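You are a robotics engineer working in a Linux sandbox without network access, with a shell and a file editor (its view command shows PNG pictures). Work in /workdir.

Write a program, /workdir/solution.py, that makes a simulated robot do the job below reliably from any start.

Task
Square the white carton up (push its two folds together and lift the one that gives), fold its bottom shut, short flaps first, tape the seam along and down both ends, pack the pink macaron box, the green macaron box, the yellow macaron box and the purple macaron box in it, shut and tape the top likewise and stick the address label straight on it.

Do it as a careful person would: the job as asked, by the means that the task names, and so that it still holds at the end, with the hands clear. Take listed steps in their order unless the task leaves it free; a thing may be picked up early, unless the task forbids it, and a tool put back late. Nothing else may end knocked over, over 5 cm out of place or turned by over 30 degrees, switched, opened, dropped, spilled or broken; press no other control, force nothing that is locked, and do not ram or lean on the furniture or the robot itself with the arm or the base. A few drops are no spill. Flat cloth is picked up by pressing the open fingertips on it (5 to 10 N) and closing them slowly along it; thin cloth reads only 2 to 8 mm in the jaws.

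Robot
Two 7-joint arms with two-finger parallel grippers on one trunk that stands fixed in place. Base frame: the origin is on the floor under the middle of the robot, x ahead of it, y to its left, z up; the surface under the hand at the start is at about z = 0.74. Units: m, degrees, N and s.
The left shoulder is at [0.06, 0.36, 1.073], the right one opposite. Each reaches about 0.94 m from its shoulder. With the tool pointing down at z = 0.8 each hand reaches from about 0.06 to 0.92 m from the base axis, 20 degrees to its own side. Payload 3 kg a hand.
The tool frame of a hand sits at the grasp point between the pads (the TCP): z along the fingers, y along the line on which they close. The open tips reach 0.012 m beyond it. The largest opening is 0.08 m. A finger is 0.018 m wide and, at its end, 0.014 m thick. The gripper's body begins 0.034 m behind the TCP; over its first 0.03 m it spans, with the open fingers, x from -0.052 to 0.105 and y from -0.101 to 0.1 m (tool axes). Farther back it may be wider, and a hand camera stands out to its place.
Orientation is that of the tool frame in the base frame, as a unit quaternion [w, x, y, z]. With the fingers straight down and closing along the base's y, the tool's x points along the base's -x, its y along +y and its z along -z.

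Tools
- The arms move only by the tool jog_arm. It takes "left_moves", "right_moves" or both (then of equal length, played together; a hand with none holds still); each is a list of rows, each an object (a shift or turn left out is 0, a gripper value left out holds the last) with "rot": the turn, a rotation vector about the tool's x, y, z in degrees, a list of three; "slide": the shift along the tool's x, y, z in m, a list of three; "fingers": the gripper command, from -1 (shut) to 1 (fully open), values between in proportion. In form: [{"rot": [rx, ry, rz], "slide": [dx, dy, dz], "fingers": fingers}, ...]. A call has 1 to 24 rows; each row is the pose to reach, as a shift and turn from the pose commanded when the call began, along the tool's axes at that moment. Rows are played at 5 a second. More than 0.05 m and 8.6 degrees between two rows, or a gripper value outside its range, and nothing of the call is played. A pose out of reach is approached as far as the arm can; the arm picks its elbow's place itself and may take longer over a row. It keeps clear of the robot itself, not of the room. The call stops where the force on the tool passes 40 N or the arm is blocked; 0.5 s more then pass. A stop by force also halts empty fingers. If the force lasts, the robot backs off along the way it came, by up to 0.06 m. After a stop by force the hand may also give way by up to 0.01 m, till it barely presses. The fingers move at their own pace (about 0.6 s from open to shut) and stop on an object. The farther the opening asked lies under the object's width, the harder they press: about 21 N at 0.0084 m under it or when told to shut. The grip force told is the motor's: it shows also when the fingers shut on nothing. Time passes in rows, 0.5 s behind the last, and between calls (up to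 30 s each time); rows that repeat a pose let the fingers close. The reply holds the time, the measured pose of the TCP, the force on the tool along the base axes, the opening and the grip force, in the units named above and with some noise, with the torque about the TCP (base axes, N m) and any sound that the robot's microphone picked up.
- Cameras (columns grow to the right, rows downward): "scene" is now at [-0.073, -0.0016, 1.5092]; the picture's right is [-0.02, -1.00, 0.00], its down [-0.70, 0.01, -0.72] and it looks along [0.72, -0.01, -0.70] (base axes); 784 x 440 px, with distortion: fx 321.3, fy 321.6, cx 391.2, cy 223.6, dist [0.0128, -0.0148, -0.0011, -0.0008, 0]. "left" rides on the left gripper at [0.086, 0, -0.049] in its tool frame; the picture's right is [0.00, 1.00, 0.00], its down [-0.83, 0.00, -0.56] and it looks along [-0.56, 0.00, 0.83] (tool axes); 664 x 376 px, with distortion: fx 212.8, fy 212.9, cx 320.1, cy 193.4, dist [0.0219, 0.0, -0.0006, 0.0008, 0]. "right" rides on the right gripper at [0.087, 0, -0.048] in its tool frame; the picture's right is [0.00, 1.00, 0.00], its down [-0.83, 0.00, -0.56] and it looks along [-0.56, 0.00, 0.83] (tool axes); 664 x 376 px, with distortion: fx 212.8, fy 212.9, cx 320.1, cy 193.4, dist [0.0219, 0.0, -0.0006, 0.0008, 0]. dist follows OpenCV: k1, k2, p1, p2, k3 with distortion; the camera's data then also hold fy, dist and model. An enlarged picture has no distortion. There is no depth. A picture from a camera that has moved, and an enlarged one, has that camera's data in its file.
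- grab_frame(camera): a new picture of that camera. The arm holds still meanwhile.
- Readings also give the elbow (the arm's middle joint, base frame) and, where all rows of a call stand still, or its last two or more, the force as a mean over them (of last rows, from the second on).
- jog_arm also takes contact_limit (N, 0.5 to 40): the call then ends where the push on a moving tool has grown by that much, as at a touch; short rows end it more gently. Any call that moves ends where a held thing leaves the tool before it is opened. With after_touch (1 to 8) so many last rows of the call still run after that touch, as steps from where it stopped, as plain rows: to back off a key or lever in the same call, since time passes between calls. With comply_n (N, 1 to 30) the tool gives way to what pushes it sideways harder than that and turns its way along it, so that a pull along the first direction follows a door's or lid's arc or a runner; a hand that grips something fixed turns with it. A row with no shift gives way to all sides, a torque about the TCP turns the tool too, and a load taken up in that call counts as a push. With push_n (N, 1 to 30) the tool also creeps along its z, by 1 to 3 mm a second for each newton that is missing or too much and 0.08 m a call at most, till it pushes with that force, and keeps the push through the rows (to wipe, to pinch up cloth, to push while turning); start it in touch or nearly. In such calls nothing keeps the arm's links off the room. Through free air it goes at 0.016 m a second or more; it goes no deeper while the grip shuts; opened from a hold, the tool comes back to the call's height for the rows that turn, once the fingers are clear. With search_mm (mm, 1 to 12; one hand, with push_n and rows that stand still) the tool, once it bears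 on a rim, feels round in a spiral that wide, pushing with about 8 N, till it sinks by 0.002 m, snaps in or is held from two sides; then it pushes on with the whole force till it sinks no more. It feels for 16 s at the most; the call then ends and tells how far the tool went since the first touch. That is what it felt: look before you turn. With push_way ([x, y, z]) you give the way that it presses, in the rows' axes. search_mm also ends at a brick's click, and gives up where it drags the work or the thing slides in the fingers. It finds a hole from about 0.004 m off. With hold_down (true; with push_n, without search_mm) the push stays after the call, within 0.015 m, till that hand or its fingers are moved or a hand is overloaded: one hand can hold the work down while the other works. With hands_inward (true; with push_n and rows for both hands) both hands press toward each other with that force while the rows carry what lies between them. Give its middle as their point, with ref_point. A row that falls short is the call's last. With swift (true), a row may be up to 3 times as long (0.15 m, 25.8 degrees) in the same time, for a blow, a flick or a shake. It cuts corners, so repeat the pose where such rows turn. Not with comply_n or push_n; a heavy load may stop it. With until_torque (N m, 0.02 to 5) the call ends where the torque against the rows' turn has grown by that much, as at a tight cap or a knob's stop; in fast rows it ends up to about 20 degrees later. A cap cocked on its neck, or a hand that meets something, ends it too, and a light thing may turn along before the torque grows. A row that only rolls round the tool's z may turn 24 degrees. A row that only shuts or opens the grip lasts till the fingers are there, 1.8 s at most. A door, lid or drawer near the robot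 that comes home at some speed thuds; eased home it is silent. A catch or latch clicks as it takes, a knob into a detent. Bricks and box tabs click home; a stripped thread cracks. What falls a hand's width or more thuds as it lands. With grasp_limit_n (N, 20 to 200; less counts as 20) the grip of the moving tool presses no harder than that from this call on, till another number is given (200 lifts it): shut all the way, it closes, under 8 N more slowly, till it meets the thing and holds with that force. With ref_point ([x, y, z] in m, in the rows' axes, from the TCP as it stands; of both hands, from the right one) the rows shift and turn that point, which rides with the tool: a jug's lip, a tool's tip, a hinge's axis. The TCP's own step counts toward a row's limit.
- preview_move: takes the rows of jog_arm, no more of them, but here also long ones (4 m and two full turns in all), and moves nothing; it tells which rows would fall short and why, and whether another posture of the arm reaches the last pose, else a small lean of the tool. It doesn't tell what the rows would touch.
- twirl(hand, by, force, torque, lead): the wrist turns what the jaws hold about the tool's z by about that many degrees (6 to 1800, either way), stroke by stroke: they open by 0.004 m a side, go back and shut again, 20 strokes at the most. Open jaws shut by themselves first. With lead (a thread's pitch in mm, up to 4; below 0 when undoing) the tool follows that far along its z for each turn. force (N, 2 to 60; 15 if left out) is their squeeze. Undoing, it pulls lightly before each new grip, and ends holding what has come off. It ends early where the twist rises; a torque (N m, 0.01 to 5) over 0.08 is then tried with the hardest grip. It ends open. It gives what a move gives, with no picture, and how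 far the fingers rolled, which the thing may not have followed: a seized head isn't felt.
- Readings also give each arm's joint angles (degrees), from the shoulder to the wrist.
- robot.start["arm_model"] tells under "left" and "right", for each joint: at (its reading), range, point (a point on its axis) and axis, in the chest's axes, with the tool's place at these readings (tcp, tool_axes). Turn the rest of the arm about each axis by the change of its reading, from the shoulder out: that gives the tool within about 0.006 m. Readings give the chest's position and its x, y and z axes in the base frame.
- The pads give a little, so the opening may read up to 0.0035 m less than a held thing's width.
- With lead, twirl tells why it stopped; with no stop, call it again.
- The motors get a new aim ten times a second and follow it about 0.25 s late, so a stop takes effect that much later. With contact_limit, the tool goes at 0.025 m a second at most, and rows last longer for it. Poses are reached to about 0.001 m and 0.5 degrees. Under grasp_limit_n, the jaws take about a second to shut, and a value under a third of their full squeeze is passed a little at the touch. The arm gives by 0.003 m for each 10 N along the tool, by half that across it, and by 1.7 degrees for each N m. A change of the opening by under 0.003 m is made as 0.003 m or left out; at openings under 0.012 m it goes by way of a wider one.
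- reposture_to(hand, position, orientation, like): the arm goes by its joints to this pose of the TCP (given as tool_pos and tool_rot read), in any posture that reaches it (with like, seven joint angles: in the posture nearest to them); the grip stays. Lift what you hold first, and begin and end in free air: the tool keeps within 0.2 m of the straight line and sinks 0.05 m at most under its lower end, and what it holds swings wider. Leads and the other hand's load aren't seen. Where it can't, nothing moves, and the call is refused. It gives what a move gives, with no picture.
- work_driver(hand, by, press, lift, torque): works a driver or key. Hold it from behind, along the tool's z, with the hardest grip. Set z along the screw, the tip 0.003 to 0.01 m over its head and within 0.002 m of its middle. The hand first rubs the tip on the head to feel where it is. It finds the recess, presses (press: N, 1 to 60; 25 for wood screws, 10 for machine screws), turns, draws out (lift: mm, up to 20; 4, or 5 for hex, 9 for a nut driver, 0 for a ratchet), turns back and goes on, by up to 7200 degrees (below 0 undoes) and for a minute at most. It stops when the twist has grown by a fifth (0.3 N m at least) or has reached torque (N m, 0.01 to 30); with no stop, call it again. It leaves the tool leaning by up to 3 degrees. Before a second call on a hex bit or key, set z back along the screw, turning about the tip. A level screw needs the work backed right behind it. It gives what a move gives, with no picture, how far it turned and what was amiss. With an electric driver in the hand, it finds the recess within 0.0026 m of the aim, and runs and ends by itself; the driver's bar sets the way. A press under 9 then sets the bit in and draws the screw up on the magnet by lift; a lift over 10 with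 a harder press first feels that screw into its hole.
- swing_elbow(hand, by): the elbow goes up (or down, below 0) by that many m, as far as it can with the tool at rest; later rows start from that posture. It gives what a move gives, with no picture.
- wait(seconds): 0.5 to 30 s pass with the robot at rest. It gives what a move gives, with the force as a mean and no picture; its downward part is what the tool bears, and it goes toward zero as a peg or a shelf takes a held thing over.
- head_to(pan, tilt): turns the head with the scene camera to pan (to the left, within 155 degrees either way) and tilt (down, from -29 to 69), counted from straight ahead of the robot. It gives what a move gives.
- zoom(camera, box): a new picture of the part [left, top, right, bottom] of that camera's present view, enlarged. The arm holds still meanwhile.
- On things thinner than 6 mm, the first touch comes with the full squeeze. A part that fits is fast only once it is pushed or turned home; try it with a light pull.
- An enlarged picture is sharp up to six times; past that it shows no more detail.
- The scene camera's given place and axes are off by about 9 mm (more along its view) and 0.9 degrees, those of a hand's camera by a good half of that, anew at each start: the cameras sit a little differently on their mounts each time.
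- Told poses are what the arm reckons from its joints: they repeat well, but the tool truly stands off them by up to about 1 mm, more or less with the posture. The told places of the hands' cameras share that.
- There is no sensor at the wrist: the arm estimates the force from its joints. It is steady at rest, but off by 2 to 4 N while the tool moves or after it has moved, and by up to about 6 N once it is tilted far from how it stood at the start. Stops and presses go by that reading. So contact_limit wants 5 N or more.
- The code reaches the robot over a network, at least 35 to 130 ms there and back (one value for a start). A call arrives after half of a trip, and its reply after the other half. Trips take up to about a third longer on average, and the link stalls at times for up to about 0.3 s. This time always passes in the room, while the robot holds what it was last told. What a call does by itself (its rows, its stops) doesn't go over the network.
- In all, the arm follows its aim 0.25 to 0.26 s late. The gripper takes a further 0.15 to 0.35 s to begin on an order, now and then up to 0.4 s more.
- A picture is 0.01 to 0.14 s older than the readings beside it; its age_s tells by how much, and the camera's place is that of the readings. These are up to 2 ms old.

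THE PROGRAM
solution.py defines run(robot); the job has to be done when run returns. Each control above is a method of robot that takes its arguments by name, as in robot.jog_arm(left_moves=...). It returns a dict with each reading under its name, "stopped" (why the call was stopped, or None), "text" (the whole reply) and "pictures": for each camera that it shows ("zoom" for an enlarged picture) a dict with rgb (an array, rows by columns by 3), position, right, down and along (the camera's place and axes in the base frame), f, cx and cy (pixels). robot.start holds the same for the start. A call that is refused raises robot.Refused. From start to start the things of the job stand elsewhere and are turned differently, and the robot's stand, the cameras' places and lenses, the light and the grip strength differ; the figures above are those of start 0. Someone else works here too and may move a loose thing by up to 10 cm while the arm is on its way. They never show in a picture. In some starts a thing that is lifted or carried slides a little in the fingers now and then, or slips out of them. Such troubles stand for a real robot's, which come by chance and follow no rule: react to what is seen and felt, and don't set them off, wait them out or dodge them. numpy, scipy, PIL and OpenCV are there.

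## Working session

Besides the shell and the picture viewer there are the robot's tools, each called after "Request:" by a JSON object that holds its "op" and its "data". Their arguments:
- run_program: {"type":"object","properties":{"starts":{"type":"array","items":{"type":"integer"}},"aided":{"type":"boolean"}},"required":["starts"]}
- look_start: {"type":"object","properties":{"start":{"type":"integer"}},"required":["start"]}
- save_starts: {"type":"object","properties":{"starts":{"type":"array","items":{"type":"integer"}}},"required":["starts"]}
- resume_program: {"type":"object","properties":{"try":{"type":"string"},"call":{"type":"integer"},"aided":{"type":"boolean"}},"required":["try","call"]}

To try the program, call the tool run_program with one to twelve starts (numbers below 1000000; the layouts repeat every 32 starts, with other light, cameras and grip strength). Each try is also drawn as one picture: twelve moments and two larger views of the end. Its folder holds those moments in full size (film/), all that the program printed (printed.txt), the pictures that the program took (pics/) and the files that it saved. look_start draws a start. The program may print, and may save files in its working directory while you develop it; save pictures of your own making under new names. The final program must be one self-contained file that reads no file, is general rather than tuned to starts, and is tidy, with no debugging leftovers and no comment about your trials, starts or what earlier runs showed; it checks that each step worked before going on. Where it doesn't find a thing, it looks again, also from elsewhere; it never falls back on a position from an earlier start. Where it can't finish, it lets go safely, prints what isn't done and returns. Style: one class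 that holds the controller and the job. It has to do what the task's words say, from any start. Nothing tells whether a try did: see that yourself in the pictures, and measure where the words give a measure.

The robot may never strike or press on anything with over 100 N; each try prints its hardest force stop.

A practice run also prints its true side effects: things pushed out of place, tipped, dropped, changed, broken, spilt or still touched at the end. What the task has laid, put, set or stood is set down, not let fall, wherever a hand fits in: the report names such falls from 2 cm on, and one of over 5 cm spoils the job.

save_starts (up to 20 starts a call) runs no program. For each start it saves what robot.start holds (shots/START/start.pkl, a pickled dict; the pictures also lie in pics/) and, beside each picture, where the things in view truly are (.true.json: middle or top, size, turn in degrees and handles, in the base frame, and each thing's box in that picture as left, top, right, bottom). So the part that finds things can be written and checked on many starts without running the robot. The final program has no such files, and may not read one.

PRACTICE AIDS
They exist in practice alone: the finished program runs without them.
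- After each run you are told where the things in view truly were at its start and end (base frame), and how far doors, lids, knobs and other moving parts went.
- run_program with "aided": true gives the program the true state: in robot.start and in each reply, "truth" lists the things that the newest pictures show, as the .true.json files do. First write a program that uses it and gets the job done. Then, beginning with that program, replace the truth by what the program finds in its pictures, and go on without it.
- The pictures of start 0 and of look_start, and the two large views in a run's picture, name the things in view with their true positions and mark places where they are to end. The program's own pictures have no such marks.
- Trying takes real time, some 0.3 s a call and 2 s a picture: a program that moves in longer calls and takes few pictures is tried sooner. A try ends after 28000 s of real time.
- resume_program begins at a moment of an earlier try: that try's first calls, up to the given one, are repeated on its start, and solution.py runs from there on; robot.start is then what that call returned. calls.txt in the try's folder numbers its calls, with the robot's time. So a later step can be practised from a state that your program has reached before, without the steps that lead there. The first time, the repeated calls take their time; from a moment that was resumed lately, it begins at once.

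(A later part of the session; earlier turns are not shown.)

```bash
cd /workdir/dev; sed -n 1,320p job.py
```

```text
    # ------------------------------------------------------------------ squaring the carton up

    @property
    def along(self):
        return heading(self.yaw)

    @property
    def across(self):
        return heading(self.yaw + 90)

    def on_carton(self, along=0.0, across=0.0, level=0.0):
        return self.centre + self.along * along + self.across * across + Z * level

    def feeder(self):
        centre, yaw = self.things['label']
        return outline(centre + heading(yaw) * 0.026, yaw, (0.06, 0.06))

    def clutter(self, but=None):
        """Outline points of all that lies round the carton."""
        rings = [self.feeder()] + [outline(*self.things[name], BOX[:2] / 2) for name in self.unpacked if name != but]
        centre, yaw = self.things['gun']
        for middle, half in ((vec(0.036, 0.0075, 0), (0.05, 0.055)), (vec(-0.08, -0.0165, 0), (0.075, 0.012)),
                             (vec(0.11, -0.03, 0), (0.045, 0.033))):
            rings.append(outline(centre + turn(Z, yaw) @ middle, yaw, half))
        return np.vstack(rings)

    def plan_slide(self):
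        """Poses (centre, yaw) that take the flat carton to a place with room for a hand at each fold."""
        start, start_yaw = self.things['flat']
        clutter, half = self.clutter(), (HEIGHT / 2 + FLAP, (LENGTH + WIDTH) / 2)
        best = None
        for y in np.arange(-0.06, 0.13, 0.01):
            for yaw in (-12, -6, 0, 6, 12):
                goal = vec(max(self.table_edge + 0.06, 0.46), y, 0)
                room = min(rectangle_gap(clutter, goal, yaw, (0.045, half[1])), 0.045)
                for early_turn, early_shift in ((0.5, 0.5), (1, 0.5), (0, 0.5), (0.5, 0), (0.5, 1), (1, 1), (0, 0)):
                    middle = vec((start[0] + goal[0]) / 2, start[1] + (y - start[1]) * early_shift, 0)
                    way = np.array([[*start, start_yaw], [*middle, start_yaw + (yaw - start_yaw) * early_turn], [*goal, yaw]])
                    poses = [a + (b - a) * part for a, b in zip(way, way[1:]) for part in (0.25, 0.5, 0.75, 1)]
                    gap = min(0.02, *(rectangle_gap(clutter, pose[:3], pose[3], half) for pose in poses))
                    merit = gap + room - 0.05 * abs(y - 0.03) - 0.0003 * abs(yaw)
                    if best is None or merit > best[0] + 1e-6:
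                        best = merit, [(pose[:3], pose[3]) for pose in poses]
        return best[1]

    def slide_flat_carton(self):
        """Draws the flat carton into the clear under the fingertips of both hands."""
        def fingertips(centre, yaw, lift):
            return [(centre + heading(yaw + 90) * SIDE[hand] * 0.108 + Z * (TABLE + level + lift),
                     leaning(heading(yaw + 90) * SIDE[hand], 0), 0.025) for hand, level in zip(HANDS, (0.020, 0.0225))]

        for attempt in range(4):
            way = self.plan_slide()
            centre, yaw = self.things['flat']
            if np.linalg.norm(way[-1][0] - centre) < 0.015 and abs(way[-1][1] - yaw) < 8:
                return
            self.move_both([fingertips(centre, yaw, 0.2), fingertips(centre, yaw, 0.08)])
            if self.has_moved('flat'):
                self.park()
                self.survey()
                continue
            press = -0.0005 * attempt
            self.move_both([fingertips(centre, yaw, 0.015)], speed=0.1)
            self.move_both([fingertips(centre, yaw, press)], speed=0.04)
            self.move_both([fingertips(*pose, press) for pose in way], speed=0.08, spin=20)
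            self.move_both([fingertips(*way[-1], 0.06)])
            self.park()
            self.things['flat'] = way[-1]
            self.survey()
            if np.linalg.norm(way[-1][0] - self.things['flat'][0]) < 0.015:
                return
        self.require(False, 'the flat carton would not slide into the clear')

    @staticmethod
    def at_folds(left_fold, right_fold, leans=(0, 0), pitch=0):
        """Poses that lay the sides of the parted fingers against the carton's two folds."""
        diagonal = unit((left_fold - right_fold) * [1, 1, 0])
        poses = []
        for hand, fold, lean in zip(HANDS, (left_fold, right_fold), leans):
            axes = turn(diagonal, pitch) @ leaning(diagonal * SIDE[hand], lean)
            poses.append((fold - axes @ vec(-FINGER, 0, 0.007), axes, 0.025))
        return poses

    def holding_folds(self, middle, diagonal, corner, pitch):
        """Poses that hold the carton by its folds with its walls opened to the given corner angle."""
        span = np.sqrt(LENGTH ** 2 + WIDTH ** 2 + 2 * LENGTH * WIDTH * cos(corner)) + 0.004
        steepest = np.degrees(np.arctan2(LENGTH * sin(corner), WIDTH + LENGTH * cos(corner)))
        lean = max(np.interp(corner, [60, 90], [12, 25]), 0.29 * pitch)
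        return self.at_folds(middle + diagonal * span / 2, middle - diagonal * span / 2, (max(lean, steepest - 42), lean), pitch)

    def open_and_stand(self):
        """Pushes the folds together, lifts the left one, bends the creases and stands the carton bottom up."""
        centre, yaw = self.things['flat']
        diagonal, half = heading(yaw + 90), (LENGTH + WIDTH) / 2
        middle = centre - heading(yaw) * 0.022 + Z * (TABLE + 0.007)

        def beside(gap, lift=0.0):
            return self.at_folds(middle + diagonal * (half + gap) + Z * lift, middle - diagonal * (half + gap) + Z * lift)

        self.move_both([beside(0.012, 0.2), beside(0.012, 0.08)])
        if self.has_moved('flat'):
            return False
        self.move_both([beside(0.012, 0.02)], speed=0.1)
        self.move_both([beside(0.012)], speed=0.05)
        pivot = middle - diagonal * (half - 0.009) - Z * 0.002
        self.move_both([self.at_folds(middle + diagonal * (half - 0.009), pivot)], speed=0.02)
        self.move_both([self.at_folds(pivot + (diagonal * cos(angle) + Z * sin(angle)) * (2 * half - 0.018), pivot)
                        for angle in (1, 2, 3, 4, 6, 8, 10, 13, 16)], speed=0.04)
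        raised = middle * [1, 1, 0] + Z * (TABLE + 0.22)
        self.move_both([self.holding_folds(raised, diagonal, corner, 0) for corner in (45, 60, 75, 90)], speed=0.08)
        place = vec(min(self.table_edge + 0.11, 0.575), centre[1], raised[2])
        self.move_both([self.holding_folds(raised + (place - raised) * part, heading(yaw * (1 - part) + 90), 90, 90 * part)
                        for part in np.arange(1, 7) / 6], speed=0.08, spin=25)
        self.move_both([self.holding_folds(place, Y, corner, 90) for corner in (100, 110, 118, 124)], speed=0.04, hold=4)
        standing = place * [1, 1, 0] + Z * (TABLE + 0.16)
        self.move_both([self.holding_folds(place, Y, 114, 90), self.holding_folds(place, Y, 105, 90),
                        self.holding_folds(standing, Y, 105, 90)], speed=0.05)
        self.move_both([self.holding_folds(standing, Y, corner, 90) for corner in (90, 75, 55)], speed=0.05)
        self.move_both([self.holding_folds(standing + Z * 0.16, Y, 45, 90), self.holding_folds(standing + Z * 0.24, Y, 20, 25)])
        self.centre, self.yaw = place * [1, 1, 0], 56
        return True

    def work_place(self):
        return vec(max(self.table_edge + 0.1, min(0.55, self.table_back - 0.26)), 0.02, 0)

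    def work_yaw(self):
        return np.interp(self.work_place()[0], [0.55, 0.6], [-10, -17])

    def square_up(self):
        self.park()
        self.survey()
        self.calibrate()
        self.arrange_boxes()
        for _ in range(3):
            self.slide_flat_carton()
            stood = self.open_and_stand()
            self.park()
            if stood and self.find_carton(0, 0):
                return
            self.survey()
        self.require(False, 'the carton did not open and stand')

    # ------------------------------------------------------------------ flaps

    def at_flap(self, hand, kind, angle, inward, lean, reach=0.06, lift=0.0):
        """A pose with both fingertips on a flap, to push it inward or outward.

        The angle is 0 for an upright flap and 90 for a shut one. The right hand works the right long flap
        and the far short one; there its camera is turned away from what stands behind the carton.
        """
        outward = (self.across if kind == 'long' else -self.along) * SIDE[hand]
        hinge = self.centre + (outward * SIDE_HINGE + Z * self.rim if kind == 'long'
                               else outward * END_HINGE + Z * (self.rim - CARD))
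        side = 1 if inward else -1
        to_edge, normal = Z * cos(angle) - outward * sin(angle), side * (outward * cos(angle) + Z * sin(angle))
        axes = leaning(outward, lean)
        if side * (angle + lean) >= 0:
            position = hinge + to_edge * reach + normal * (0.002 + FINGER * abs(axes[:, 0] @ normal)) - axes[:, 2] * TIP
        else:
            position = hinge + to_edge * FLAP + normal * 0.002 - axes @ vec(-side * FINGER, 0, TIP - FLAP + reach)
        if kind == 'short' and hand == RIGHT:
            axes = axes @ turn(Z, 180)
        return position + Z * lift, axes, 0.07

    def at_flaps(self, *arguments, **options):
        return [self.at_flap(hand, *arguments, **options) for hand in HANDS]

    def circling(self, *bearings):
        """Waypoints over the flaps, from the short ones (bearing 0) round to the long ones (90)."""
        pairs = []
        for bearing in bearings:
            outward, middle = heading(self.yaw + 180 - bearing), self.on_carton(level=self.rim + 0.125)
            pairs.append([(middle + outward * 0.16, leaning(outward, 0), 0.07),
                          (middle - outward * 0.16, leaning(heading(self.yaw + 180 + bearing), 0), 0.07)])
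        return pairs

    def reach_inside(self, kind):
        self.move_both([self.at_flaps(kind, 11, False, 14, lift=0.06)])
        self.move_both([self.at_flaps(kind, 11, False, 14), self.at_flaps(kind, -20, False, 12)], speed=0.1)

    def spread(self, kind, angle, seconds=0):
        """Bends a pair of flaps outward from within, so that they stay out of the way."""
        self.move_both([self.at_flaps(kind, step, False, 5) for step in np.linspace(-35, angle, 5)], speed=0.09, hold=seconds)
        back = [self.at_flaps(kind, step, False, 5) for step in np.linspace(angle + 15, -35, 3)]
        self.move_both(back + [self.at_flaps(kind, -35, False, 5, lift=0.07)], speed=0.14)

    def carry(self, place, *grip):
        """Slides the carton to a place between two hands that bear on its long flaps."""
        start, start_yaw, way = self.centre, self.yaw, []
        for part in np.arange(1, 7) / 6:
            self.centre, self.yaw = start + (place - start) * part, start_yaw + (self.work_yaw() - start_yaw) * part
            way.append(self.at_flaps('long', *grip))
        self.move_both(way, speed=0.08, spin=25)

    def carry_from_within(self, place):
        middle = self.on_carton(level=self.rim + 0.135)
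        self.move_both([[(middle + heading(bearing) * SIDE[hand] * 0.16, leaning(heading(bearing) * SIDE[hand], 0), 0.07) for hand in HANDS]
                        for bearing in np.linspace(90, self.yaw + 90, 4)[1:]])
        self.reach_inside('long')
        self.carry(place, -20, False, 12)

    def crease_short_flaps(self, start):
        """Folds both short flaps well past shut, since they spring back."""
        self.move_both(self.circling(90, 60, 30) + [self.at_flaps('short', start, True, 5, lift=0.07)])
        self.move_both([self.at_flaps('short', start, True, 5)], speed=0.15)
        self.move_both([self.at_flaps('short', angle, True, np.clip(angle / 4, 5, 23), np.interp(angle, [60, 110], [0.055, 0.048]))
                        for angle in np.linspace(start, 125, 15)[1:]], speed=0.08)
        self.call('wait', seconds=8)
        self.move_both([self.at_flaps('short', 90, True, 23, 0.055, lift) for lift in (0, 0.1)], speed=0.14)
        self.move_both(self.circling(10, 35, 60, 90))

    def shut_long_flap(self, hand):
        def pushing(angle):
            return self.at_flap(hand, 'long', angle, True, 10 + 0.28 * max(angle, 0), np.interp(angle, [0, 50, 90], [0.075, 0.048, 0.042]))

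        self.move_one(hand, *map(pushing, (-30, -15, 0)), speed=0.1)
        self.move_one(hand, *map(pushing, np.arange(7.5, 91, 7.5)), speed=0.07)
        self.move_one(hand, self.shifted(hand, -Z * 0.0025))

    def shut_long_flaps(self):
        """The left hand keeps both short flaps down while the first long flap comes over them."""
        self.move_both([self.at_flaps('long', -70, True, 10, lift=0.08)])
        self.move_both([self.at_flaps('long', -70, True, 10)], speed=0.15)
        self.move_both([self.at_flaps('long', angle, True, 10) for angle in (-55, -45, -30, -15, 2)], speed=0.1, hold=0.6)
        self.carry(self.work_place(), 2, True, 10)
        self.move_both([self.at_flaps('long', angle, True, 10) for angle in (-15, -30, -40)], speed=0.12)
        self.park()
        self.require(self.find_carton(78, -13), 'the short flaps did not stay down')
        outside = {hand: [self.at_flap(hand, 'long', -40, True, 10, lift=lift) for lift in (0.07, 0)] for hand in HANDS}
        over, above, down = [(self.on_carton(0, 0.05, self.rim + level), leaning(self.across, 0), 0.08)
                             for level in (0.117, 0.057, 0.0045)]
        self.move([over, above], outside[RIGHT])
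        self.move_one(LEFT, down, speed=0.05)
        self.shut_long_flap(RIGHT)
        self.move_one(LEFT, over, *outside[LEFT])
        self.shut_long_flap(LEFT)
        self.call('wait', seconds=6)
        self.move_both([self.at_flaps('long', 70, True, 30, 0.045), self.at_flaps('long', 45, True, 25, 0.05),
                        self.at_flaps('long', 45, True, 20, 0.05, lift=0.05)], speed=0.12)
        self.park()
        self.require(self.find_carton(89, 52), 'the long flaps do not lie over the short ones')

    def fold_bottom(self):
        self.carry_from_within(self.work_place())
        self.spread('long', -80)
        self.crease_short_flaps(-20)
        self.shut_long_flaps()

    def fold_top(self):
        self.crease_short_flaps(-75)
        self.shut_long_flaps()

    # ------------------------------------------------------------------ tape

    def take_gun(self):
        for _ in range(4):
            centre, yaw = self.things['gun']
            grip, axes = centre + turn(Z, yaw) @ GUN_GRIP + Z * GUN_LEVEL, leaning(-heading(yaw), 0)
            self.move_one(RIGHT, (grip + Z * 0.3, axes, 0.06), (grip + Z * 0.11, axes))
            if self.has_moved('gun'):
                continue
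            centre, yaw = self.things['gun']
            grip, axes = centre + turn(Z, yaw) @ GUN_GRIP + Z * GUN_LEVEL, leaning(-heading(yaw), 0)
            self.move_one(RIGHT, (grip + Z * 0.045, axes))
            if self.move_one(RIGHT, (grip, axes), speed=0.06, may_stop=True):
                self.set_fingers(RIGHT, 0, grasp_limit_n=200)
                if abs(self.opening(RIGHT) - 0.022) < 0.005:
                    self.gun_home = centre, yaw
                    self.gun_in_tool = axes.T @ (centre + Z * GUN_LEVEL - grip), axes.T @ turn(Z, yaw)
                    if self.move_one(RIGHT, (grip + Z * 0.035, axes), speed=0.05, may_stop=True) and self.opening(RIGHT) > 0.019:
                        return
                    self.gun_home = None
            self.set_fingers(RIGHT, 0.06, hold=0.4)
            self.move_one(RIGHT, self.shifted(RIGHT, Z * 0.1))
            self.find_thing('gun')
        self.require(False, 'the tape gun could not be gripped')

    def holding_gun(self, centre, gun_axes):
        offset, axes_in_tool = self.gun_in_tool
        axes = gun_axes @ axes_in_tool.T
        return centre - axes @ offset, axes

    def roller_at(self, along, height, tilt, across=0.0):
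        """The right hand's pose with the gun's roller at a place over the seam; at tilt 0 its nose points down."""
        gun_axes = turn(self.across, tilt) @ np.column_stack([-Z, self.along, -self.across])
        return self.holding_gun(self.on_carton(along, across, self.rim + CARD / 2 + height) - gun_axes @ GUN_ROLLER, gun_axes)

    def return_gun(self):
        centre, yaw = self.gun_home
        high, low, down = [self.holding_gun(centre + Z * (GUN_LEVEL + lift), turn(Z, yaw)) for lift in (0.25, 0.02, -0.001)]
        self.move_one(RIGHT, high, low, speed=0.1, spin=28, gently=True)
        self.move_one(RIGHT, down, speed=0.04, may_stop=True)
        self.set_fingers(RIGHT, 0.06, hold=0.4)
        self.gun_home = None
        self.move_one(RIGHT, self.shifted(RIGHT, Z * 0.1))

    def hold_seam(self):
        """The left hand presses both long flaps shut, a finger on each, near the end where the tape will finish."""
        axes, top = turn(self.across, -20) @ leaning(-self.along, 0), self.rim + CARD / 2
        self.move_one(LEFT, (self.on_carton(-0.09, 0.1, top + 0.16), leaning(self.across - self.along, 0), 0.05),
                      (self.on_carton(-0.08, 0, top + 0.12), axes), (self.on_carton(-0.075, 0, top + 0.067), axes))
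        self.move_one(LEFT, (self.on_carton(-0.075, 0, top + 0.011), axes), speed=0.05)

    def hold_beside_seam(self):
        axes, top = leaning(self.across, 40), self.rim + CARD / 2
        self.move_one(LEFT, self.shifted(LEFT, Z * 0.05),
                      (self.on_carton(-0.1, 0.15, top + 0.12), leaning(self.across - self.along, 0), 0.07),
                      (self.on_carton(0, 0.16, top + 0.09), axes), (self.on_carton(0, 0.06, top + 0.03), axes))
        self.move_one(LEFT, (self.on_carton(0, 0.06, top + 0.012), axes), speed=0.03)

    def roll_tape(self, *way, speed=0.035):
        """Runs the roller along (along, height, tilt) places; tells whether tape was heard to come off the roll."""
        self.sounds = []
        self.move_one(RIGHT, *(self.roller_at(*place) for place in way), speed=speed, spin=20)
        return self.heard('rip')

    def press_on_end(self, side, height, tilt):
        """Presses the roller on an end wall, harder and harder till the tape takes; tells how deep it then bites."""
        for bite in np.arange(0.0, 0.02, 0.0015):
```

```bash
cd /workdir/dev; sed -n 320,610p job.py
```

```text
        for bite in np.arange(0.0, 0.02, 0.0015):
            if self.roll_tape((side * (END_HINGE + CARD / 2 + ROLLER_RADIUS - bite), height, tilt), speed=0.02):
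                bite += 0.002
                self.roll_tape((side * (END_HINGE + CARD / 2 + ROLLER_RADIUS - bite), height, tilt), speed=0.02)
                return bite
        self.require(False, 'the tape did not take on the end wall')

    def tape_seam(self):
        """Lays one strip up the far end, along the seam and down the near end, and cuts it there."""
        end, radius = END_HINGE + CARD / 2, ROLLER_RADIUS
        self.hold_seam()
        self.require(self.find_carton(90, 90, [RIGHT]), 'the flaps are not held shut')
        self.take_gun()
        self.move_one(RIGHT, self.shifted(RIGHT, Z * 0.19), speed=0.07, gently=True)
        self.move_one(RIGHT, self.roller_at(end, 0.07, 10, -0.15), self.roller_at(end + 0.025, 0.05, 10), speed=0.08, spin=24, gently=True)
        self.check_gun()
        tilt = np.interp(self.table_back - self.centre[0], [0.26, 0.305], [10, 30])
        self.move_one(RIGHT, self.roller_at(end + 0.025, 0, tilt), self.roller_at(end + 0.022, -TAIL, tilt), speed=0.08)
        bite = self.press_on_end(1, -TAIL, tilt)
        self.roll_tape((end + radius - bite, -0.008, tilt))
        low = radius - 0.003
        corner = [(end + (radius - 0.004) * cos(angle), low * sin(angle), tilt * (1 - angle / 180)) for angle in (0, 20, 45, 70, 90)]
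        self.require(self.roll_tape(*corner, (0.03, low, 0)), 'no tape ran along the seam')
        self.hold_beside_seam()
        self.require(self.roll_tape((-0.09, low + 0.0005, -12), (0.003 - end, low + 0.0015, -18), speed=0.04), 'no tape ran along the seam')
        self.roll_tape(*[(-end - (radius + 0.001) * sin(angle), (radius + 0.001) * cos(angle) - 0.002, -18 - 0.41 * angle)
                         for angle in (22, 45, 67, 90)], (-end - radius, -0.012, -55))
        wall = self.press_on_end(-1, -0.012, -55) - end - radius
        self.roll_tape((wall, -TAIL, -55))
        self.cut_tape(wall, -TAIL)
        self.move_one(RIGHT, self.roller_at(-end - 0.04, -TAIL, -40), self.roller_at(-end - 0.05, 0.04, -20), speed=0.1)
        self.move_one(RIGHT, self.roller_at(-0.05, 0.08, 0, -0.1))
        self.return_gun()
        self.move_one(LEFT, self.shifted(LEFT, Z * 0.06 + self.across * 0.06))
        self.park()
        self.require(self.find_carton(90, 90) and self.seam_is_taped(), 'the tape does not hold the seam')

    def cut_tape(self, wall, height):
        """Rocks the gun forward on its roller till the blade has gone through the tape."""
        for tilt in (-47, -43, -40, -37, -34, -31):
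            self.roll_tape((wall - max(0, tilt + 48) * 0.0004, height, tilt))
            if self.heard('snap'):
                return
        self.require(False, 'the tape was not cut')

    # ------------------------------------------------------------------ packing

    def turn_upright(self):
        """Squeezes the long walls between both hands and rolls the carton over on to its taped bottom."""
        def squeezing(level, roll, lean, gap=-0.004):
            poses = []
            for hand in HANDS:
                outward, camera = self.across * SIDE[hand], turn(self.across, roll) @ -Z
                axes = tool_axes(-outward * cos(lean) - camera * sin(lean), camera)
                reach = SIDE_HINGE + CARD / 2 + gap + FINGER * abs(sin(lean))
                poses.append((self.centre + Z * level + outward * reach - axes[:, 2] * TIP, axes, 0.08))
            return poses

        start, carried, finish = RIM_BOTTOM_UP - 0.0865, TABLE + 0.21, TABLE + 0.0875
        self.move_both([squeezing(TABLE + 0.33, 0, -60, 0.1), squeezing(TABLE + 0.26, 0, -38, 0.03), squeezing(start, 0, -38, 0.015)])
        self.move_both([squeezing(start, 0, -38)], speed=0.04)
        self.move_both([squeezing(carried, 0, -20)] + [squeezing(carried, roll, lean) for roll, lean in ((45, -5), (90, 0), (135, 5), (180, 20))]
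                       + [squeezing(finish + 0.015, 180, 25)], speed=0.1)
        self.move_both([squeezing(finish - 0.001, 180, 25)], speed=0.03)
        self.rim = RIM_UPRIGHT
        self.move_both([squeezing(finish, 180, 25, 0.02), squeezing(TABLE + 0.26, 180, 25, 0.05), squeezing(TABLE + 0.3, 90, 0, 0.1)])
        self.park()
        self.require(self.find_carton(0, 0), 'the carton does not stand on its bottom')

    def spread_top(self):
        self.carry_from_within(self.packing_place())
        self.spread('long', -88, 3)
        self.move_both(self.circling(90, 60, 30, 10))
        self.reach_inside('short')
        self.spread('short', -100, 4)
        self.move_both(self.circling(10, 35, 60, 90))
        self.park()

    @staticmethod
    def holding_box(centre, box_axes, opening=None, depth=0.002):
        """The pose that grips a box near its top; the hand leans so that its camera rides high."""
        return centre + box_axes @ vec(-0.008, 0, BOX[2] / 2 - depth), box_axes @ leaning(X, -14), opening

    def shoulder(self, hand):
        return vec(*self.readings['chest position']) + vec(0.06, 0.36 * SIDE[hand], 0)

    def overreach(self, hand, pose):
        """By how much a pose lies beyond what the arm reaches in comfort."""
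        return np.linalg.norm(pose[0] - pose[1][:, 2] * 0.21 - self.shoulder(hand)) - 0.79

    def hovering(self, hand, pose, lift):
        """A pose above another, drawn in towards the shoulder as far as the arm needs."""
        position, axes, opening = pose
        position = position + Z * lift
        back = unit((self.shoulder(hand) - position) * [1, 1, 0])
        return position + back * max(0, self.overreach(hand, (position, axes)) + 0.01), axes, opening

    def box_grip(self, centre, yaw, rolls=(0, -7, 7), depth=0.002):
        """The hand and pose that suit a box on the table best. A roll adds reach, or lifts the hand over the feeder."""
        hand = LEFT if centre[1] > 0.04 else RIGHT
        by_feeder = rectangle_gap(self.feeder(), centre, yaw, (0.06, 0.1)) < 0.01
        grips = []
        for bearing in (wrap(yaw * SIDE[hand] - 90, 180) + 90 + flip for flip in (0, -180, 180)):
            for roll in rolls:
                box_axes = turn(Z, bearing * SIDE[hand]) @ turn(X, roll)
                pose = self.holding_box(centre + Z * (TABLE + BOX[2] / 2), box_axes, 0.066 if abs(roll) < 10 else 0.08, depth)
                too_low = by_feeder and roll * ((self.feeder().mean(axis=0) - centre) @ box_axes[:, 1]) <= 0
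                cost = 1000 * max(0, self.overreach(hand, pose)) + 10 * too_low + 0.2 * abs(roll) + 0.01 * abs(bearing - 110)
                if -25 < bearing < 205:
                    grips.append((cost, pose))
        return hand, min(grips, key=lambda grip: grip[0])[1]

    def room_to_grip(self, centre, yaw, place):
        """The gap between a hand on a box and the spread flaps of a carton at the given place."""
        body = outline(centre, yaw, (0.09, 0.1))
        return min(rectangle_gap(body, place, self.work_yaw(), half) for half in ((0.115, 0.15), (0.19, 0.08)))

    def packing_place(self):
        """Where the open carton stands clear of everything and leaves the most room to pick the boxes up."""
        def merit(place):
            rooms = [min(0.03, self.room_to_grip(*self.things[name], place)) for name in self.unpacked]
            footing = rectangle_gap(self.clutter(), place, self.work_yaw(), (END_HINGE, SIDE_HINGE))
            return sum(rooms) + 4 * min(footing, 0.025) - 0.05 * np.linalg.norm(place - self.work_place())

        return max((self.work_place() + Y * shift for shift in np.arange(-0.12, 0.021, 0.01)), key=merit)

    def take_box(self, name, *grip):
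        """Grips a box, and tells with which hand."""
        for _ in range(5):
            hand, pose = self.box_grip(*self.things[name], *grip)
            sideways = (self.park_pose(hand)[1] + pose[1])[:, 0] + Y * SIDE[hand] * 0.3
            self.move_one(hand, self.hovering(hand, (pose[0], tool_axes(pose[1][:, 2], sideways), pose[2]), 0.27),
                          self.hovering(hand, pose, 0.2), self.hovering(hand, pose, 0.1))
            if not self.has_moved(name, hand):
                pose = self.box_grip(*self.things[name], *grip)[1]
                self.move_one(hand, (pose[0] + Z * 0.03, *pose[1:]))
                if self.move_one(hand, pose, contact_limit=10, may_stop=True):
                    self.set_fingers(hand, 0, grasp_limit_n=25)
                    if abs(self.opening(hand) - BOX[1]) < 0.011:
                        return hand
                self.set_fingers(hand, pose[2])
            self.park(hand)
            self.find_thing(name)
        self.require(False, f'the {name} box could not be gripped')

    def is_handy(self, centre, yaw, place):
        return self.overreach(*self.box_grip(centre, yaw)) < 0.003 and self.room_to_grip(centre, yaw, place) > 0

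    def bring_box_near(self, name, place):
        """Moves a box that lies too far off, or in the way of the flaps, to a free spot."""
        centre, yaw = self.things[name]
        side = SIDE[self.box_grip(centre, yaw)[0]]
        clutter = self.clutter(but=name)
        spots = [vec(x, y * side, 0) for x in np.arange(self.table_edge + 0.09, 0.8, 0.02) for y in np.arange(0.24, 0.5, 0.02)]
        spots = [spot for spot in spots if self.is_handy(spot, yaw, place) and self.room_to_grip(spot, yaw, place) > 0.02]
        self.require(spots, f'there is no free spot for the {name} box')
        spot = max(spots, key=lambda spot: min(0.045, rectangle_gap(clutter, spot, yaw, BOX[:2] / 2)) - 0.02 * np.linalg.norm(spot - centre))
        hand = self.take_box(name, (0, -7, 7, -20, 20, -28, 28), 0.016)
        position, axes = self.aim[hand]
        down = position + spot - self.things[name][0], axes, None
        self.move_one(hand, self.hovering(hand, (position, axes, None), 0.1), self.hovering(hand, down, 0.1),
                      self.hovering(hand, down, 0.025), speed=0.12)
        self.move_one(hand, down, contact_limit=8, may_stop=True)
        self.set_fingers(hand, 0.08, hold=0.4)
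        self.things[name] = spot, yaw
        self.park(hand)
        self.find_thing(name)

    def arrange_boxes(self):
        place = self.packing_place()
        for name in self.unpacked:
            if not self.is_handy(*self.things[name], place):
                self.bring_box_near(name, place)

    def pack_box(self, name, slot, roll):
        """Sets a box across the carton. The hand rolls so that its body dips inside and clears the end wall."""
        hand = self.take_box(name)
        outward = self.along * np.sign(slot)
        box_axes = turn(np.cross(outward, Z), roll) @ turn(Z, self.yaw + 90 * SIDE[hand])
        low_edge = self.on_carton(slot, 0, TABLE + 2 * CARD + 0.004) - outward * BOX[1] / 2
        centre = low_edge + turn(np.cross(outward, Z), roll) @ (outward * BOX[1] + Z * BOX[2]) / 2
        over, above, down = [self.holding_box(centre + Z * lift, box_axes) for lift in (0.21, 0.035, 0)]
        position, axes = self.aim[hand]
        self.move_one(hand, self.shifted(hand, Z * 0.03), speed=0.1)
        self.move_one(hand, self.hovering(hand, (position, axes, None), over[0][2] - position[2]), over)
        self.move_one(hand, above, speed=0.12)
        self.move_one(hand, down, contact_limit=8, may_stop=True)
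        self.set_fingers(hand, BOX[1] + 0.009, hold=0.4)
        self.move_one(hand, self.shifted(hand, -0.025 * down[1][:, 2]), speed=0.05)
        self.park(hand)

    def pack(self):
        self.spread_top()
        for name, (slot, roll) in zip(BOXES, ((0.087, 25), (-0.087, 25), (0.037, 19), (-0.037, 15))):
            self.require(self.find_carton(-58, -48), 'the open carton is not to be seen')
            self.find_thing(name)
            self.pack_box(name, slot, roll)
            self.unpacked.remove(name)
        self.require(self.find_carton(-58, -48), 'the open carton is not to be seen')

    # ------------------------------------------------------------------ label

    @staticmethod
    def pinching(hinge, forward, slope, opening=None):
        """The left hand's pose with a corner of the pads on the label's near third, which slopes up from its hinge."""
        to_hinge, left = forward * cos(slope) - Z * sin(slope), np.cross(Z, forward)
        axes = tool_axes(to_hinge * cos(50) - left * sin(50), -left * cos(50) - to_hinge * sin(50))
        return hinge - to_hinge * 0.037, axes, opening

    def take_label(self):
        """Pinches the end of the label that stands out over the feeder and peels it off."""
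        for _ in range(4):
            centre, yaw = self.things['label']
            forward = heading(yaw)
            hinge = centre - forward * LABEL_LENGTH / 6 + Z * (LABEL_LEVEL - 0.001)
            self.move_one(LEFT, (hinge - forward * 0.1 + Z * 0.25, leaning(-forward, 0), 0.05),
                          self.pinching(hinge - forward * 0.06 + Z * 0.15, forward, 45))
            if self.has_moved('label'):
                continue
            self.move_one(LEFT, self.pinching(hinge - forward * 0.04, forward, 32), speed=0.12)
            self.move_one(LEFT, self.pinching(hinge, forward, 32), speed=0.05)
            self.set_fingers(LEFT, 0, hold=0.6, grasp_limit_n=200)
            self.move_one(LEFT, self.pinching(hinge - forward * 0.07 + Z * 0.1, forward, 40), speed=0.04)
            self.move_one(LEFT, self.shifted(LEFT, Z * 0.06))
            if self.holds_label():
                return
        self.require(False, 'the label did not come off the feeder')

    def pressing(self, along, across, lift):
        """The right hand's pose with its shut fingertips on the carton's top."""
        axes = leaning(-self.across, 35)
        return self.on_carton(along, across, self.rim + CARD / 2 + FINGER * sin(35) + lift) - axes[:, 2] * TIP, axes, 0.0

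    def stick_label(self):
        """Lays the label far end first on the left half of the top, and presses it down from there."""
        self.find_thing('label')
        self.take_label()
        third, top, lane = LABEL_LENGTH / 3, self.rim + CARD / 2, LABEL_WIDTH / 2 - 0.003
        far_end = self.on_carton(LABEL_LENGTH / 2, lane, top)

        def laying(rise, slope, lift=0.0):
            return self.pinching(far_end + 2 * third * (Z * sin(rise) - self.along * cos(rise)) + Z * lift, self.along, slope)

        self.move_one(LEFT, laying(50, 40, 0.03))
        self.move_one(LEFT, laying(50, 40, -0.001), speed=0.04)
        self.move_one(LEFT, laying(35, 45), laying(20, 55), laying(10, 62), laying(3, 66), speed=0.04, spin=15)
        self.move_one(RIGHT, self.pressing(third, -0.08, 0.1), self.pressing(third, lane - 0.015, 0.015))
        self.move_one(RIGHT, self.pressing(third, lane - 0.015, -0.003), speed=0.03)
        self.set_fingers(LEFT, 0.02, hold=0.4)
        self.move_one(LEFT, self.shifted(LEFT, Z * 0.015 - self.along * 0.045), speed=0.025)
        self.move_one(LEFT, self.shifted(LEFT, Z * 0.1 + self.across * 0.1))
        self.park(LEFT)
        for along in (0, -third):
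            self.move_one(RIGHT, self.shifted(RIGHT, Z * 0.025), self.pressing(along, lane, 0.022), speed=0.1)
            self.move_one(RIGHT, self.pressing(along, lane, -0.003), speed=0.04, hold=0.4)
        self.move_one(RIGHT, self.shifted(RIGHT, Z * 0.03), speed=0.05)
        self.park()
        self.require(self.find_carton(90, 90) and self.label_is_straight(), 'the label does not lie straight on the carton')

    # ------------------------------------------------------------------ the whole job

    def let_go(self):
        """Leaves off safely: the gun goes back to its place and the hands go clear."""
        try:
            if self.gun_home is not None:
                self.move_one(RIGHT, self.shifted(RIGHT, Z * 0.1), speed=0.05, may_stop=True)
                self.return_gun()
            self.park()
        except (RuntimeError, self.robot.Refused) as trouble:
            print('The hands could not go clear:', trouble)

    def steps(self):
        return [('square the carton up', self.square_up), ('fold its bottom shut', self.fold_bottom),
                ('tape the bottom', self.tape_seam), ('turn the carton upright', self.turn_upright),
                ('pack the boxes', self.pack), ('fold the top shut', self.fold_top),
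                ('tape the top', self.tape_seam), ('stick the label on', self.stick_label)]

    def run(self):
        steps = self.steps()
        for index, (_, step) in enumerate(steps):
            try:
                step()
            except (RuntimeError, self.robot.Refused) as trouble:
                self.let_go()
                print(f'Stopped because {trouble}. Not done:', '; '.join(name for name, _ in steps[index:]))
                return
        print('The carton is packed, taped and labelled.')


def run(robot):
    Packer(robot).run()
```

```bash
cd /workdir/dev; cat dbg.py mk.py vw.py gl.sh pr.sh dry2.py ik.py ld.py; ls ../runs | tail -30; ls ../shots
```

```text
# ======================================================================= development only
import inspect, os, pickle, time, traceback
np.set_printoptions(precision=4, suppress=True, linewidth=200)
T0 = time.time()
EDGES = [.476, .424, .38, .48, .476, .472, .428, .428, .424, .38, .432, .432, .38, .48, .384, .432]
BACKS = [.976, .896, .804, .944, .892, .98, .9, .916, .92, .844, .82, .896, .852, .944, .84, .876]
NAMES = dict({b: b + ' macaron box' for b in BOXES}, gun='red tape gun', label='address label')
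def log(*a):
    with open('log.txt', 'a') as f: f.write(' '.join(str(x) for x in a) + '\n')
def start_no(): return int(re.search(r'_start(\d+)', os.getcwd()).group(1))
def block(c, half, z0, z1):
    return np.array([c + vec(i * half[0], j * half[1], z) for i in (-1, 1) for j in (-1, 1) for z in (z0, z1)])
class Logged(Packer):
    def __init__(s, robot):
        s.n = 0; s.truth = {}; s.fresh = {}; s.np = 0; s.stage = ''
        s.note(robot.start)
        if RESUME:
            robot.start.setdefault('pictures', {})
            s.set_up_cameras = lambda: None
        super().__init__(robot)
        if RESUME:
            s.__dict__.update(pickle.loads(RESUME[start_no()]))
            log('resumed at', s.stage, s.n)
    def note(s, rep):
        if rep.get('truth'): s.fresh = {t['name']: t for t in rep['truth']}; s.truth.update(s.fresh)
    def where(s):
        st = [f'{f.function}:{f.lineno}' for f in inspect.stack(0)[2:9] if f.function not in ('move', 'move_one', 'move_both', 'call', 'set_fingers', 'run', 'go', 'picture', '<listcomp>')]
        return '<'.join(st[:2])
    def call(s, control, **k):
        s.n += 1
        rep = super().call(control, **k); s.note(rep)
        if control not in ('zoom', 'grab_frame'):
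            open('full.txt', 'a').write('#%d %s\n%s\n' % (s.n, s.where(), rep['text']))
            hands = [h for h in HANDS if h + '_moves' in k or k.get('hand') == h] or HANDS
            out = ['#%d t%.0f %s %s' % (s.n, s.readings['time'], s.where(), '' if control == 'jog_arm' else control)]
            for h in HANDS:
                F = s.force(h)
                if h in hands: out.append('%s%s F%s o%.0f' % (h[0].upper(), np.round(s.measured(h)[0] * 1000).astype(int), np.round(F).astype(int), s.opening(h) * 1000))
                elif np.linalg.norm(F) > 6: out.append('%s F%s' % (h[0], np.round(F).astype(int)))
            if s.gun_home is not None: out.append('T%s' % np.round(s.readings['right_torque'], 1)); out.append(s.gun_truth())
            out += re.findall(r'heard:.*', rep['text'])
            if rep['stopped']: out.append('STOP ' + rep['stopped'][:110]); open('stops.txt', 'a').write('#%d %s\n' % (s.n, rep['text']))
            for b in BOXES:
                t = s.fresh.get(NAMES[b])
                for h in HANDS:
                    if t and .03 < s.opening(h) < .06 and np.linalg.norm(t['centre'] - s.measured(h)[0]) < .06: out.append('%s%s t%.0f' % (b, np.round(s.measured(h)[1].T @ (t['centre'] - s.measured(h)[0]) * 1000).astype(int), t['tilt']))
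            log(re.sub(r'\[ +', '[', re.sub(' +', ' ', ' '.join(out))), '|', s.ct())
        return rep
    def gun_truth(s):
        t = s.fresh.get('red tape gun')
        if not t: return ''
        p, M = s.measured(RIGHT)
        return 'g%.0f gun%s t%s' % (s.readings['right_gripper_force'], np.round((M.T @ (vec(*t['centre']) - p) - s.gun_in_tool[0]) * 1000).astype(int), t.get('tilt'))
    def ct(s):
        out = []
        for n, t in s.fresh.items():
            if n == 'white carton inside': out.append('in%s y%.0f' % (np.round(vec(*t.get('top', t.get('centre'))) * 1000).astype(int), t['yaw']))
            elif n.startswith('white carton ') and abs(t['now']) > 2.5: out.append(''.join(w[0] for w in n.split()[2:]) + '%.0f' % t['now'])
        return ' '.join(sorted(out))
    def picture(s, camera, points=None):
        v = super().picture(camera, points); s.np += 1
        os.makedirs('views', exist_ok=True)
        d = dict(v, rgb=cv2.imencode('.png', v['rgb'])[1], truth=dict(s.truth), fresh=dict(s.fresh), where=s.where(), stage=s.stage, n=s.n, tag=getattr(s, 'tag', ''),
                 hands={h: (*s.measured(h), s.opening(h)) for h in HANDS}, guess=(s.centre, s.yaw, s.rim), mounts=s.mounts, things=dict(s.things))
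        pickle.dump(d, open('views/%03d_%s.pkl' % (s.n, camera), 'wb'))
        return v
    KEEP = 'n truth things table_edge table_back centre yaw rim gun_home gun_in_tool mounts stage unpacked'.split()
    def save(s, name):
        s.stage = name
        pickle.dump({k: getattr(s, k) for k in s.KEEP if hasattr(s, k)}, open('state_%s.pkl' % name, 'wb'))
        log('=== stage', name, 'after call', s.n, 't=%.0f wall=%.0f' % (s.readings['time'], time.time() - T0))
    def steps(s):
        def wrapped(i, f):
            def go():
                s.save(str(i))
                try: f()
                except Exception: log(traceback.format_exc()[-700:]); raise
                if i == LAST: s.save(str(i + 1))
            return go
        first = int(s.stage) if s.stage else 0
        return [(n, wrapped(i, f)) for i, (n, f) in enumerate(super().steps())][first:LAST + 1]
    def true_thing(s, name):
        T = s.truth
        if name == 'flat':
            i = T['white carton inside']; a = heading(i['yaw'])
            if 'white carton' in s.fresh: c = vec(*T['white carton']['centre']) + a * .08
            else: c = vec(*i['top']) + np.cross(Z, a) * .05 + a * .08
            return c * [1, 1, 0], wrap(i['yaw'] + 90, 180)
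        t = T[NAMES[name]]
        return vec(*t['centre']) * [1, 1, 0], wrap(t['yaw'] + 90, 180) if name == 'label' else t['yaw']
    def true_carton(s):
        T = s.fresh; i = T['white carton inside']; a = heading(i['yaw']); p = vec(*i['top']) * [1, 1, 0]
        th = [T[k]['now'] if 'back' not in k else 180 - T[k]['now'] for k in ('white carton left wall', 'white carton right wall', 'white carton back wall') if k in T]
        th = th[0] if th else 90
        m = np.cross(Z, a) * (1 if s.rim == RIM_BOTTOM_UP else -1)
        if 'white carton' in T: m = np.cross(Z, a) * np.sign(np.cross(Z, a) @ (p - T['white carton']['centre']))
        return p + .08 * (a * cos(th) + m * (sin(th) - 1)), wrap(i['yaw'] - 20, 180) + 20, th
class Aided(Logged):
    def survey(s):
        s.tag = 'survey'; s.table_edge = EDGES[start_no() % 32] + .02; s.table_back = BACKS[start_no() % 32]
        if not s.things:
            s.call('head_to', pan=0, tilt=47)
            v = s.call('grab_frame', camera='scene')['pictures']['scene']
            s.mounts['scene'].update(place=v['position'], axes=np.column_stack([v['right'], v['down'], v['along']]))
            s.picture('scene', block(vec(.7, 0, 0), (.35, .7), .74, .8))
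        s.picture('scene', block(vec(.65, .3, 0), (.27, .38), .74, .8)); s.picture('scene', block(vec(.65, -.3, 0), (.27, .38), .74, .8))
        s.things = {n: s.true_thing(n) for n in [*NAMES, 'flat']}
        s.tag = 'flat'
        for c in ('scene', *HANDS): s.picture(c, block(s.things['flat'][0], (.2, .25), .74, .75))
        s.things['flat'] = s.true_thing('flat'); log('things', s.things)
    def calibrate(s):
        s.tag = 'calib'; c = s.things['flat'][0]
        for bearing, r in ((160, .15), (40, .2)):
            s.move_both([[(c + vec(.11 * cos(bearing) - .03, SIDE[h] * r, TABLE + .33), leaning(heading(SIDE[h] * bearing), 0), .08) for h in HANDS]])
            for h in HANDS: s.picture(h, block(c, (.2, .25), .74, .75))
        s.park()
    def has_moved(s, name, hand=None):
        s.tag = 'hover ' + name; old = s.things[name]
        for h in {'flat': HANDS, 'gun': [RIGHT], 'label': [RIGHT, 'scene']}.get(name, [hand]): s.picture(h, block(old[0], (.2, .2), .74, .8))
        s.things[name] = new = s.true_thing(name)
        moved = np.linalg.norm(new[0] - old[0]) > .012 or abs(wrap(new[1] - old[1], 180)) > 8
        if moved: log('MOVED', name, old, new)
        return moved
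    def find_thing(s, name):
        s.tag = 'find ' + name
        s.picture('scene', block(s.things[name][0], (.18, .18), .74, .8)); s.things[name] = s.true_thing(name)
    def find_carton(s, short, long, cameras=('scene', *HANDS)):
        s.tag = 'carton %d %d' % (short, long)
        for c in cameras: s.picture(c, block(s.centre, (.21, .19), .74, s.rim + .08))
        c, yaw, th = s.true_carton(); log('  carton moved by', np.round((c - s.centre) * 1000), 'yaw', round(yaw - s.yaw), 'skew', th)
        s.centre, s.yaw = c, yaw
        log('  ', ' '.join('%s%s y%.0f t%.0f' % (n, s.fresh[NAMES[n]]['centre'], s.fresh[NAMES[n]]['yaw'], s.fresh[NAMES[n]]['tilt']) for n in NAMES if NAMES[n] in s.fresh and np.linalg.norm(vec(*s.fresh[NAMES[n]]['centre'])[:2] - c[:2]) < .15))
        return abs(s.fresh['white carton inside']['top'][2] - (.926 if s.rim == RIM_BOTTOM_UP else .748)) < .015
    def check_gun(s):
        s.tag = 'gun in hand'; p, M = s.measured(RIGHT); s.picture(RIGHT); s.picture('scene', block(p - Z * .1, (.15, .15), -.15, .15))
    def seam_is_taped(s): return True
    def label_is_straight(s): return True
    def holds_label(s):
        s.tag = 'label in hand'; p, M = s.measured(LEFT)
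        for c in ('scene', *HANDS): s.picture(c, block(p + X * .05, (.12, .1), -.14, .04))
        t = s.fresh.get('address label'); log('  label', t, 'in tool', t and M.T @ (t['centre'] - p)); return True
def run(robot):
    CLASS(robot).run()
#!/usr/bin/env python3
"""mk.py final | mk.py CLASS [last=N] [from=TRY:STAGE] [see=file] [extra=file]"""
import sys,glob,re,py_compile
a=dict(x.split('=') for x in sys.argv[2:]); D='/workdir/dev/'
src=''.join(open(D+f).read() for f in ('head.py','ctl.py',a.get('see','see0.py'),'job.py'))
if sys.argv[1]!='final':
    res={}
    if 'from' in a:
        t,st=a['from'].split(':')
        for f in sorted(glob.glob(f'/workdir/runs/{t}_start*/state_{st}.pkl')):
            import pickle; res[int(re.search(r'_start(\d+)',f).group(1))]=open(f,'rb').read(); print(f,'call',pickle.load(open(f,'rb'))['n'])
    src+=open(D+'dbg.py').read()+(open(D+a['extra']).read() if 'extra' in a else '')+f'\nRESUME={res!r}\nLAST={a.get("last",7)}\nCLASS={sys.argv[1]}\n'
open('/workdir/solution.py','w').write(src); py_compile.compile('/workdir/solution.py',doraise=True)
#!/usr/bin/env python3
"""vw.py cols width glob... -> pics/m.png montage of views"""
import sys,glob,pickle,cv2,numpy as np,os
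def load(f):
    d=pickle.load(open(f,'rb')); d['rgb']=cv2.imdecode(d['rgb'],1); d['file']=f; return d
def montage(ims,cols,w,labels=None,out='/workdir/pics/m.png'):
    h=int(w*.62); M=np.zeros((h*((len(ims)+cols-1)//cols),w*cols,3),np.uint8)
    for k,im in enumerate(ims):
        s=min(w/im.shape[1],h/im.shape[0]); im=cv2.resize(im,None,fx=s,fy=s,interpolation=cv2.INTER_AREA)[:h,:w].copy()
        if labels: cv2.putText(im,labels[k],(3,12),0,.4,(255,255,0),1)
        M[k//cols*h:k//cols*h+im.shape[0],k%cols*w:k%cols*w+im.shape[1]]=im
    cv2.imwrite(out,M[...,::-1])
if __name__=='__main__':
    fs=[f for g in sys.argv[3:] for f in sorted(glob.glob('/workdir/runs/'+g.replace(':','/views/')+'*.pkl'))]
    V=[load(f) for f in fs]
    montage([v['rgb'] for v in V],int(sys.argv[1]),int(sys.argv[2]),[v['file'].split('/')[-3][4:]+' '+os.path.basename(v['file'])[:-4]+' '+v['tag'] for v in V])
    print([(os.path.basename(v['file'])[:-4],v['rgb'].shape[:2]) for v in V][:12])
#!/bin/bash
# gl.sh run stage : compact right-hand log of a taping stage
sed -n "/stage $2/,/stage $(($2+1))/p" /workdir/runs/$1/log.txt | grep -E 'gun\[|STOP' | sed -E 's/^#([0-9]+) t[0-9]+ /\1 /; s/roll_tape:[0-9]+<//; s/<<module>:74//; s/ l F\[[^]]*\]//; s/\|.*(in\[[^]]*\]).*/\1/; s/heard: //' | cut -c1-${3:-150}
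#!/bin/bash
# all logs of the newest try number
n=$(ls /workdir/runs | cut -d_ -f1 | sort -n | tail -1)
for d in /workdir/runs/${n}_*${2}; do echo $d; cat $d/log.txt $d/printed.txt 2>/dev/null | cut -c1-${1:-260}; done
"""offline kinematic dry run of the whole job: python3 dry2.py layout [-v]"""
import sys,tempfile
NO=int(sys.argv[1]); exec(open('/workdir/dev/dry.py').read().split("if __name__")[0])
import importlib.util
sp=importlib.util.spec_from_file_location('sol','/workdir/solution.py'); S=importlib.util.module_from_spec(sp); sp.loader.exec_module(S)
os.chdir(tempfile.mkdtemp('_start%d'%NO))
T={}
for c in ('scene','left','right'): T.update({x['name']:x for x in json.load(open(f'/workdir/shots/{NO}/pics/000_{c}.true.json'))['things']})
T.setdefault('purple macaron box',{'centre':[.85,-.03,.76],'yaw':-86})
st=pickle.load(open(f'/workdir/shots/{NO}/start.pkl','rb'))
class F2(Fake):
    def read(s):
        r=Fake.read(s); r['text']='heard: rip snap'; r['chest position']=[0,0,1.073]
        for h in (L,R):
            if s.g[h]<.001: r[h+'_opening']=.022 if 'gun' in W[0] else .046
        return r
W=['']
class Dry(S.Aided):
    def call(s,control,**k):
        s.n+=1; W[0]=s.where(); s.robot.n=s.n-1
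        import io,contextlib; b=io.StringIO()
        with contextlib.redirect_stdout(b): rep=S.Packer.call(s,control,**k)
        if b.getvalue(): builtins.print(s.stage,W[0],b.getvalue().strip())
        return rep
    def picture(s,*a): pass
    def survey(s):
        s.table_edge=S.EDGES[NO]+.02; s.table_back=S.BACKS[NO]
        if not s.things: s.things={n:s.true_thing(n) for n in [*S.NAMES,'flat']}
    def has_moved(s,*a): return False
    def find_carton(s,*a): return True
    def find_thing(s,n): pass
    def packing_place(s):
        p=super().packing_place(); builtins.print('packing place',p,[float(round(s.room_to_grip(*s.things[n],p),3)) for n in s.unpacked],round(S.rectangle_gap(s.clutter(),p,8,(.117,.082)),3)); return p
    def bring_box_near(s,n,p): super().bring_box_near(n,p); builtins.print('relocated',n,s.things[n])
    def holds_label(s): return True
    def plan_slide(s):
        w=super().plan_slide(); cl=s.clutter()
        (lambda *a:0)('slide',s.things['flat'],'->',w[-1],'gap %.3f room %.3f'%(min(S.rectangle_gap(cl,*p,(.1373,.195)) for p in w),S.rectangle_gap(cl,*w[-1],(.045,.195)))); return w
f=F2({h:np.array(st[h+'_joint angles'],float) for h in (L,R)}); f.start['truth']=list(T.values())
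Dry(f).run(); builtins.print('sim time',round(f.t))
exec(open('/workdir/dev/ld.py').read())
AM=pickle.load(open('/workdir/shots/0/start.pkl','rb'))['arm_model']
CH=A(0,0,1.073)
def fk(h,q,full=False):
    m=AM[h]; Rm=np.eye(3); t=np.zeros(3); pts=[]; axs=[]
    for i in range(7):
        p=np.array(m['point'][i]); a=unit(m['axis'][i])
        pts.append(Rm@p+t+CH); axs.append(Rm@a)
        r=rot(a,q[i]-m['at'][i]); t=t+Rm@(p-r@p); Rm=Rm@r
    P=Rm@np.array(m['tcp'])+t+CH; M=Rm@np.array(m['tool_axes']).T
    return (P,M,np.array(pts),np.array(axs)) if full else (P,M)
def ik(h,p,M,q,it=60,pull=None):
    lo,hi=np.array(AM[h]['range']).T; q=np.array(q,float)
    for k in range(it):
        P,Mc,pts,axs=fk(h,q,True)
        e=np.r_[p-P,.3*Rot.from_matrix(M@Mc.T).as_rotvec()]
        J=np.vstack([np.cross(axs,P-pts).T,.3*axs.T])
        Ji=J.T@np.linalg.inv(J@J.T+1e-4*np.eye(6))
        g=np.radians(np.maximum(0,lo+20-q)-np.maximum(0,q-hi+20))*.3
        dq=Ji@e+(np.eye(7)-Ji@J)@g*(k<it-8)
        dq*=min(1,.2/max(1e-9,abs(dq).max()))
        q=np.clip(q+np.degrees(dq),lo,hi)
    P,Mc,pts,axs=fk(h,q,True)
    return q,np.linalg.norm(p-P),np.degrees(Rot.from_matrix(M@Mc.T).magnitude()),pts
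HOME={L:[-5,-20,0,140,0,55,-5],R:[5,-20,0,140,0,55,5]}
def track(h,poses,q=None,n=8,tag=''):
    q=HOME[h] if q is None else q; p0,M0=fk(h,q)
    for p,M in poses:
        rv=Rot.from_matrix(M0.T@M).as_rotvec(); worst=0
        for k in range(1,n+1):
            q,e,ea,pts=ik(h,p0+(p-p0)*k/n,M0@Rot.from_rotvec(rv*k/n).as_matrix(),q,it=25); worst=max(worst,e+ea/200)
        print(tag,h[0],'q',np.round(q),'err %.3f %.1f worst %.3f'%(e,ea,worst),'elb',np.round(pts[3],2),'wr',np.round(pts[5],2)); p0,M0=p,M
    return q
import json,pickle,glob,sys
exec(open('/workdir/dev/core.py').read()); import builtins; print=builtins.print
def load(f):
    p=json.load(open(f[:-4]+'.json')); p={k:(np.array(v) if isinstance(v,list) else v) for k,v in p.items()}
    p['rgb']=np.array(Image.open(f).convert('RGB')); return p
011_start44
011_start76
012_start76
013_start12
014_start76
015_start76
016_start76
017_start76
018_start76
019_start76
020_start76
021_start76
022_start76
023_start76
024_start76
025_start0
025_start10
025_start12
025_start13
025_start2
025_start7
026_start0
026_start1
026_start10
026_start13
026_start4
027_start0
027_start10
027_start13
027_start4
0
1
10
108
11
12
13
14
140
15
172
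2
3
4
44
5
6
7
76
8
9
```

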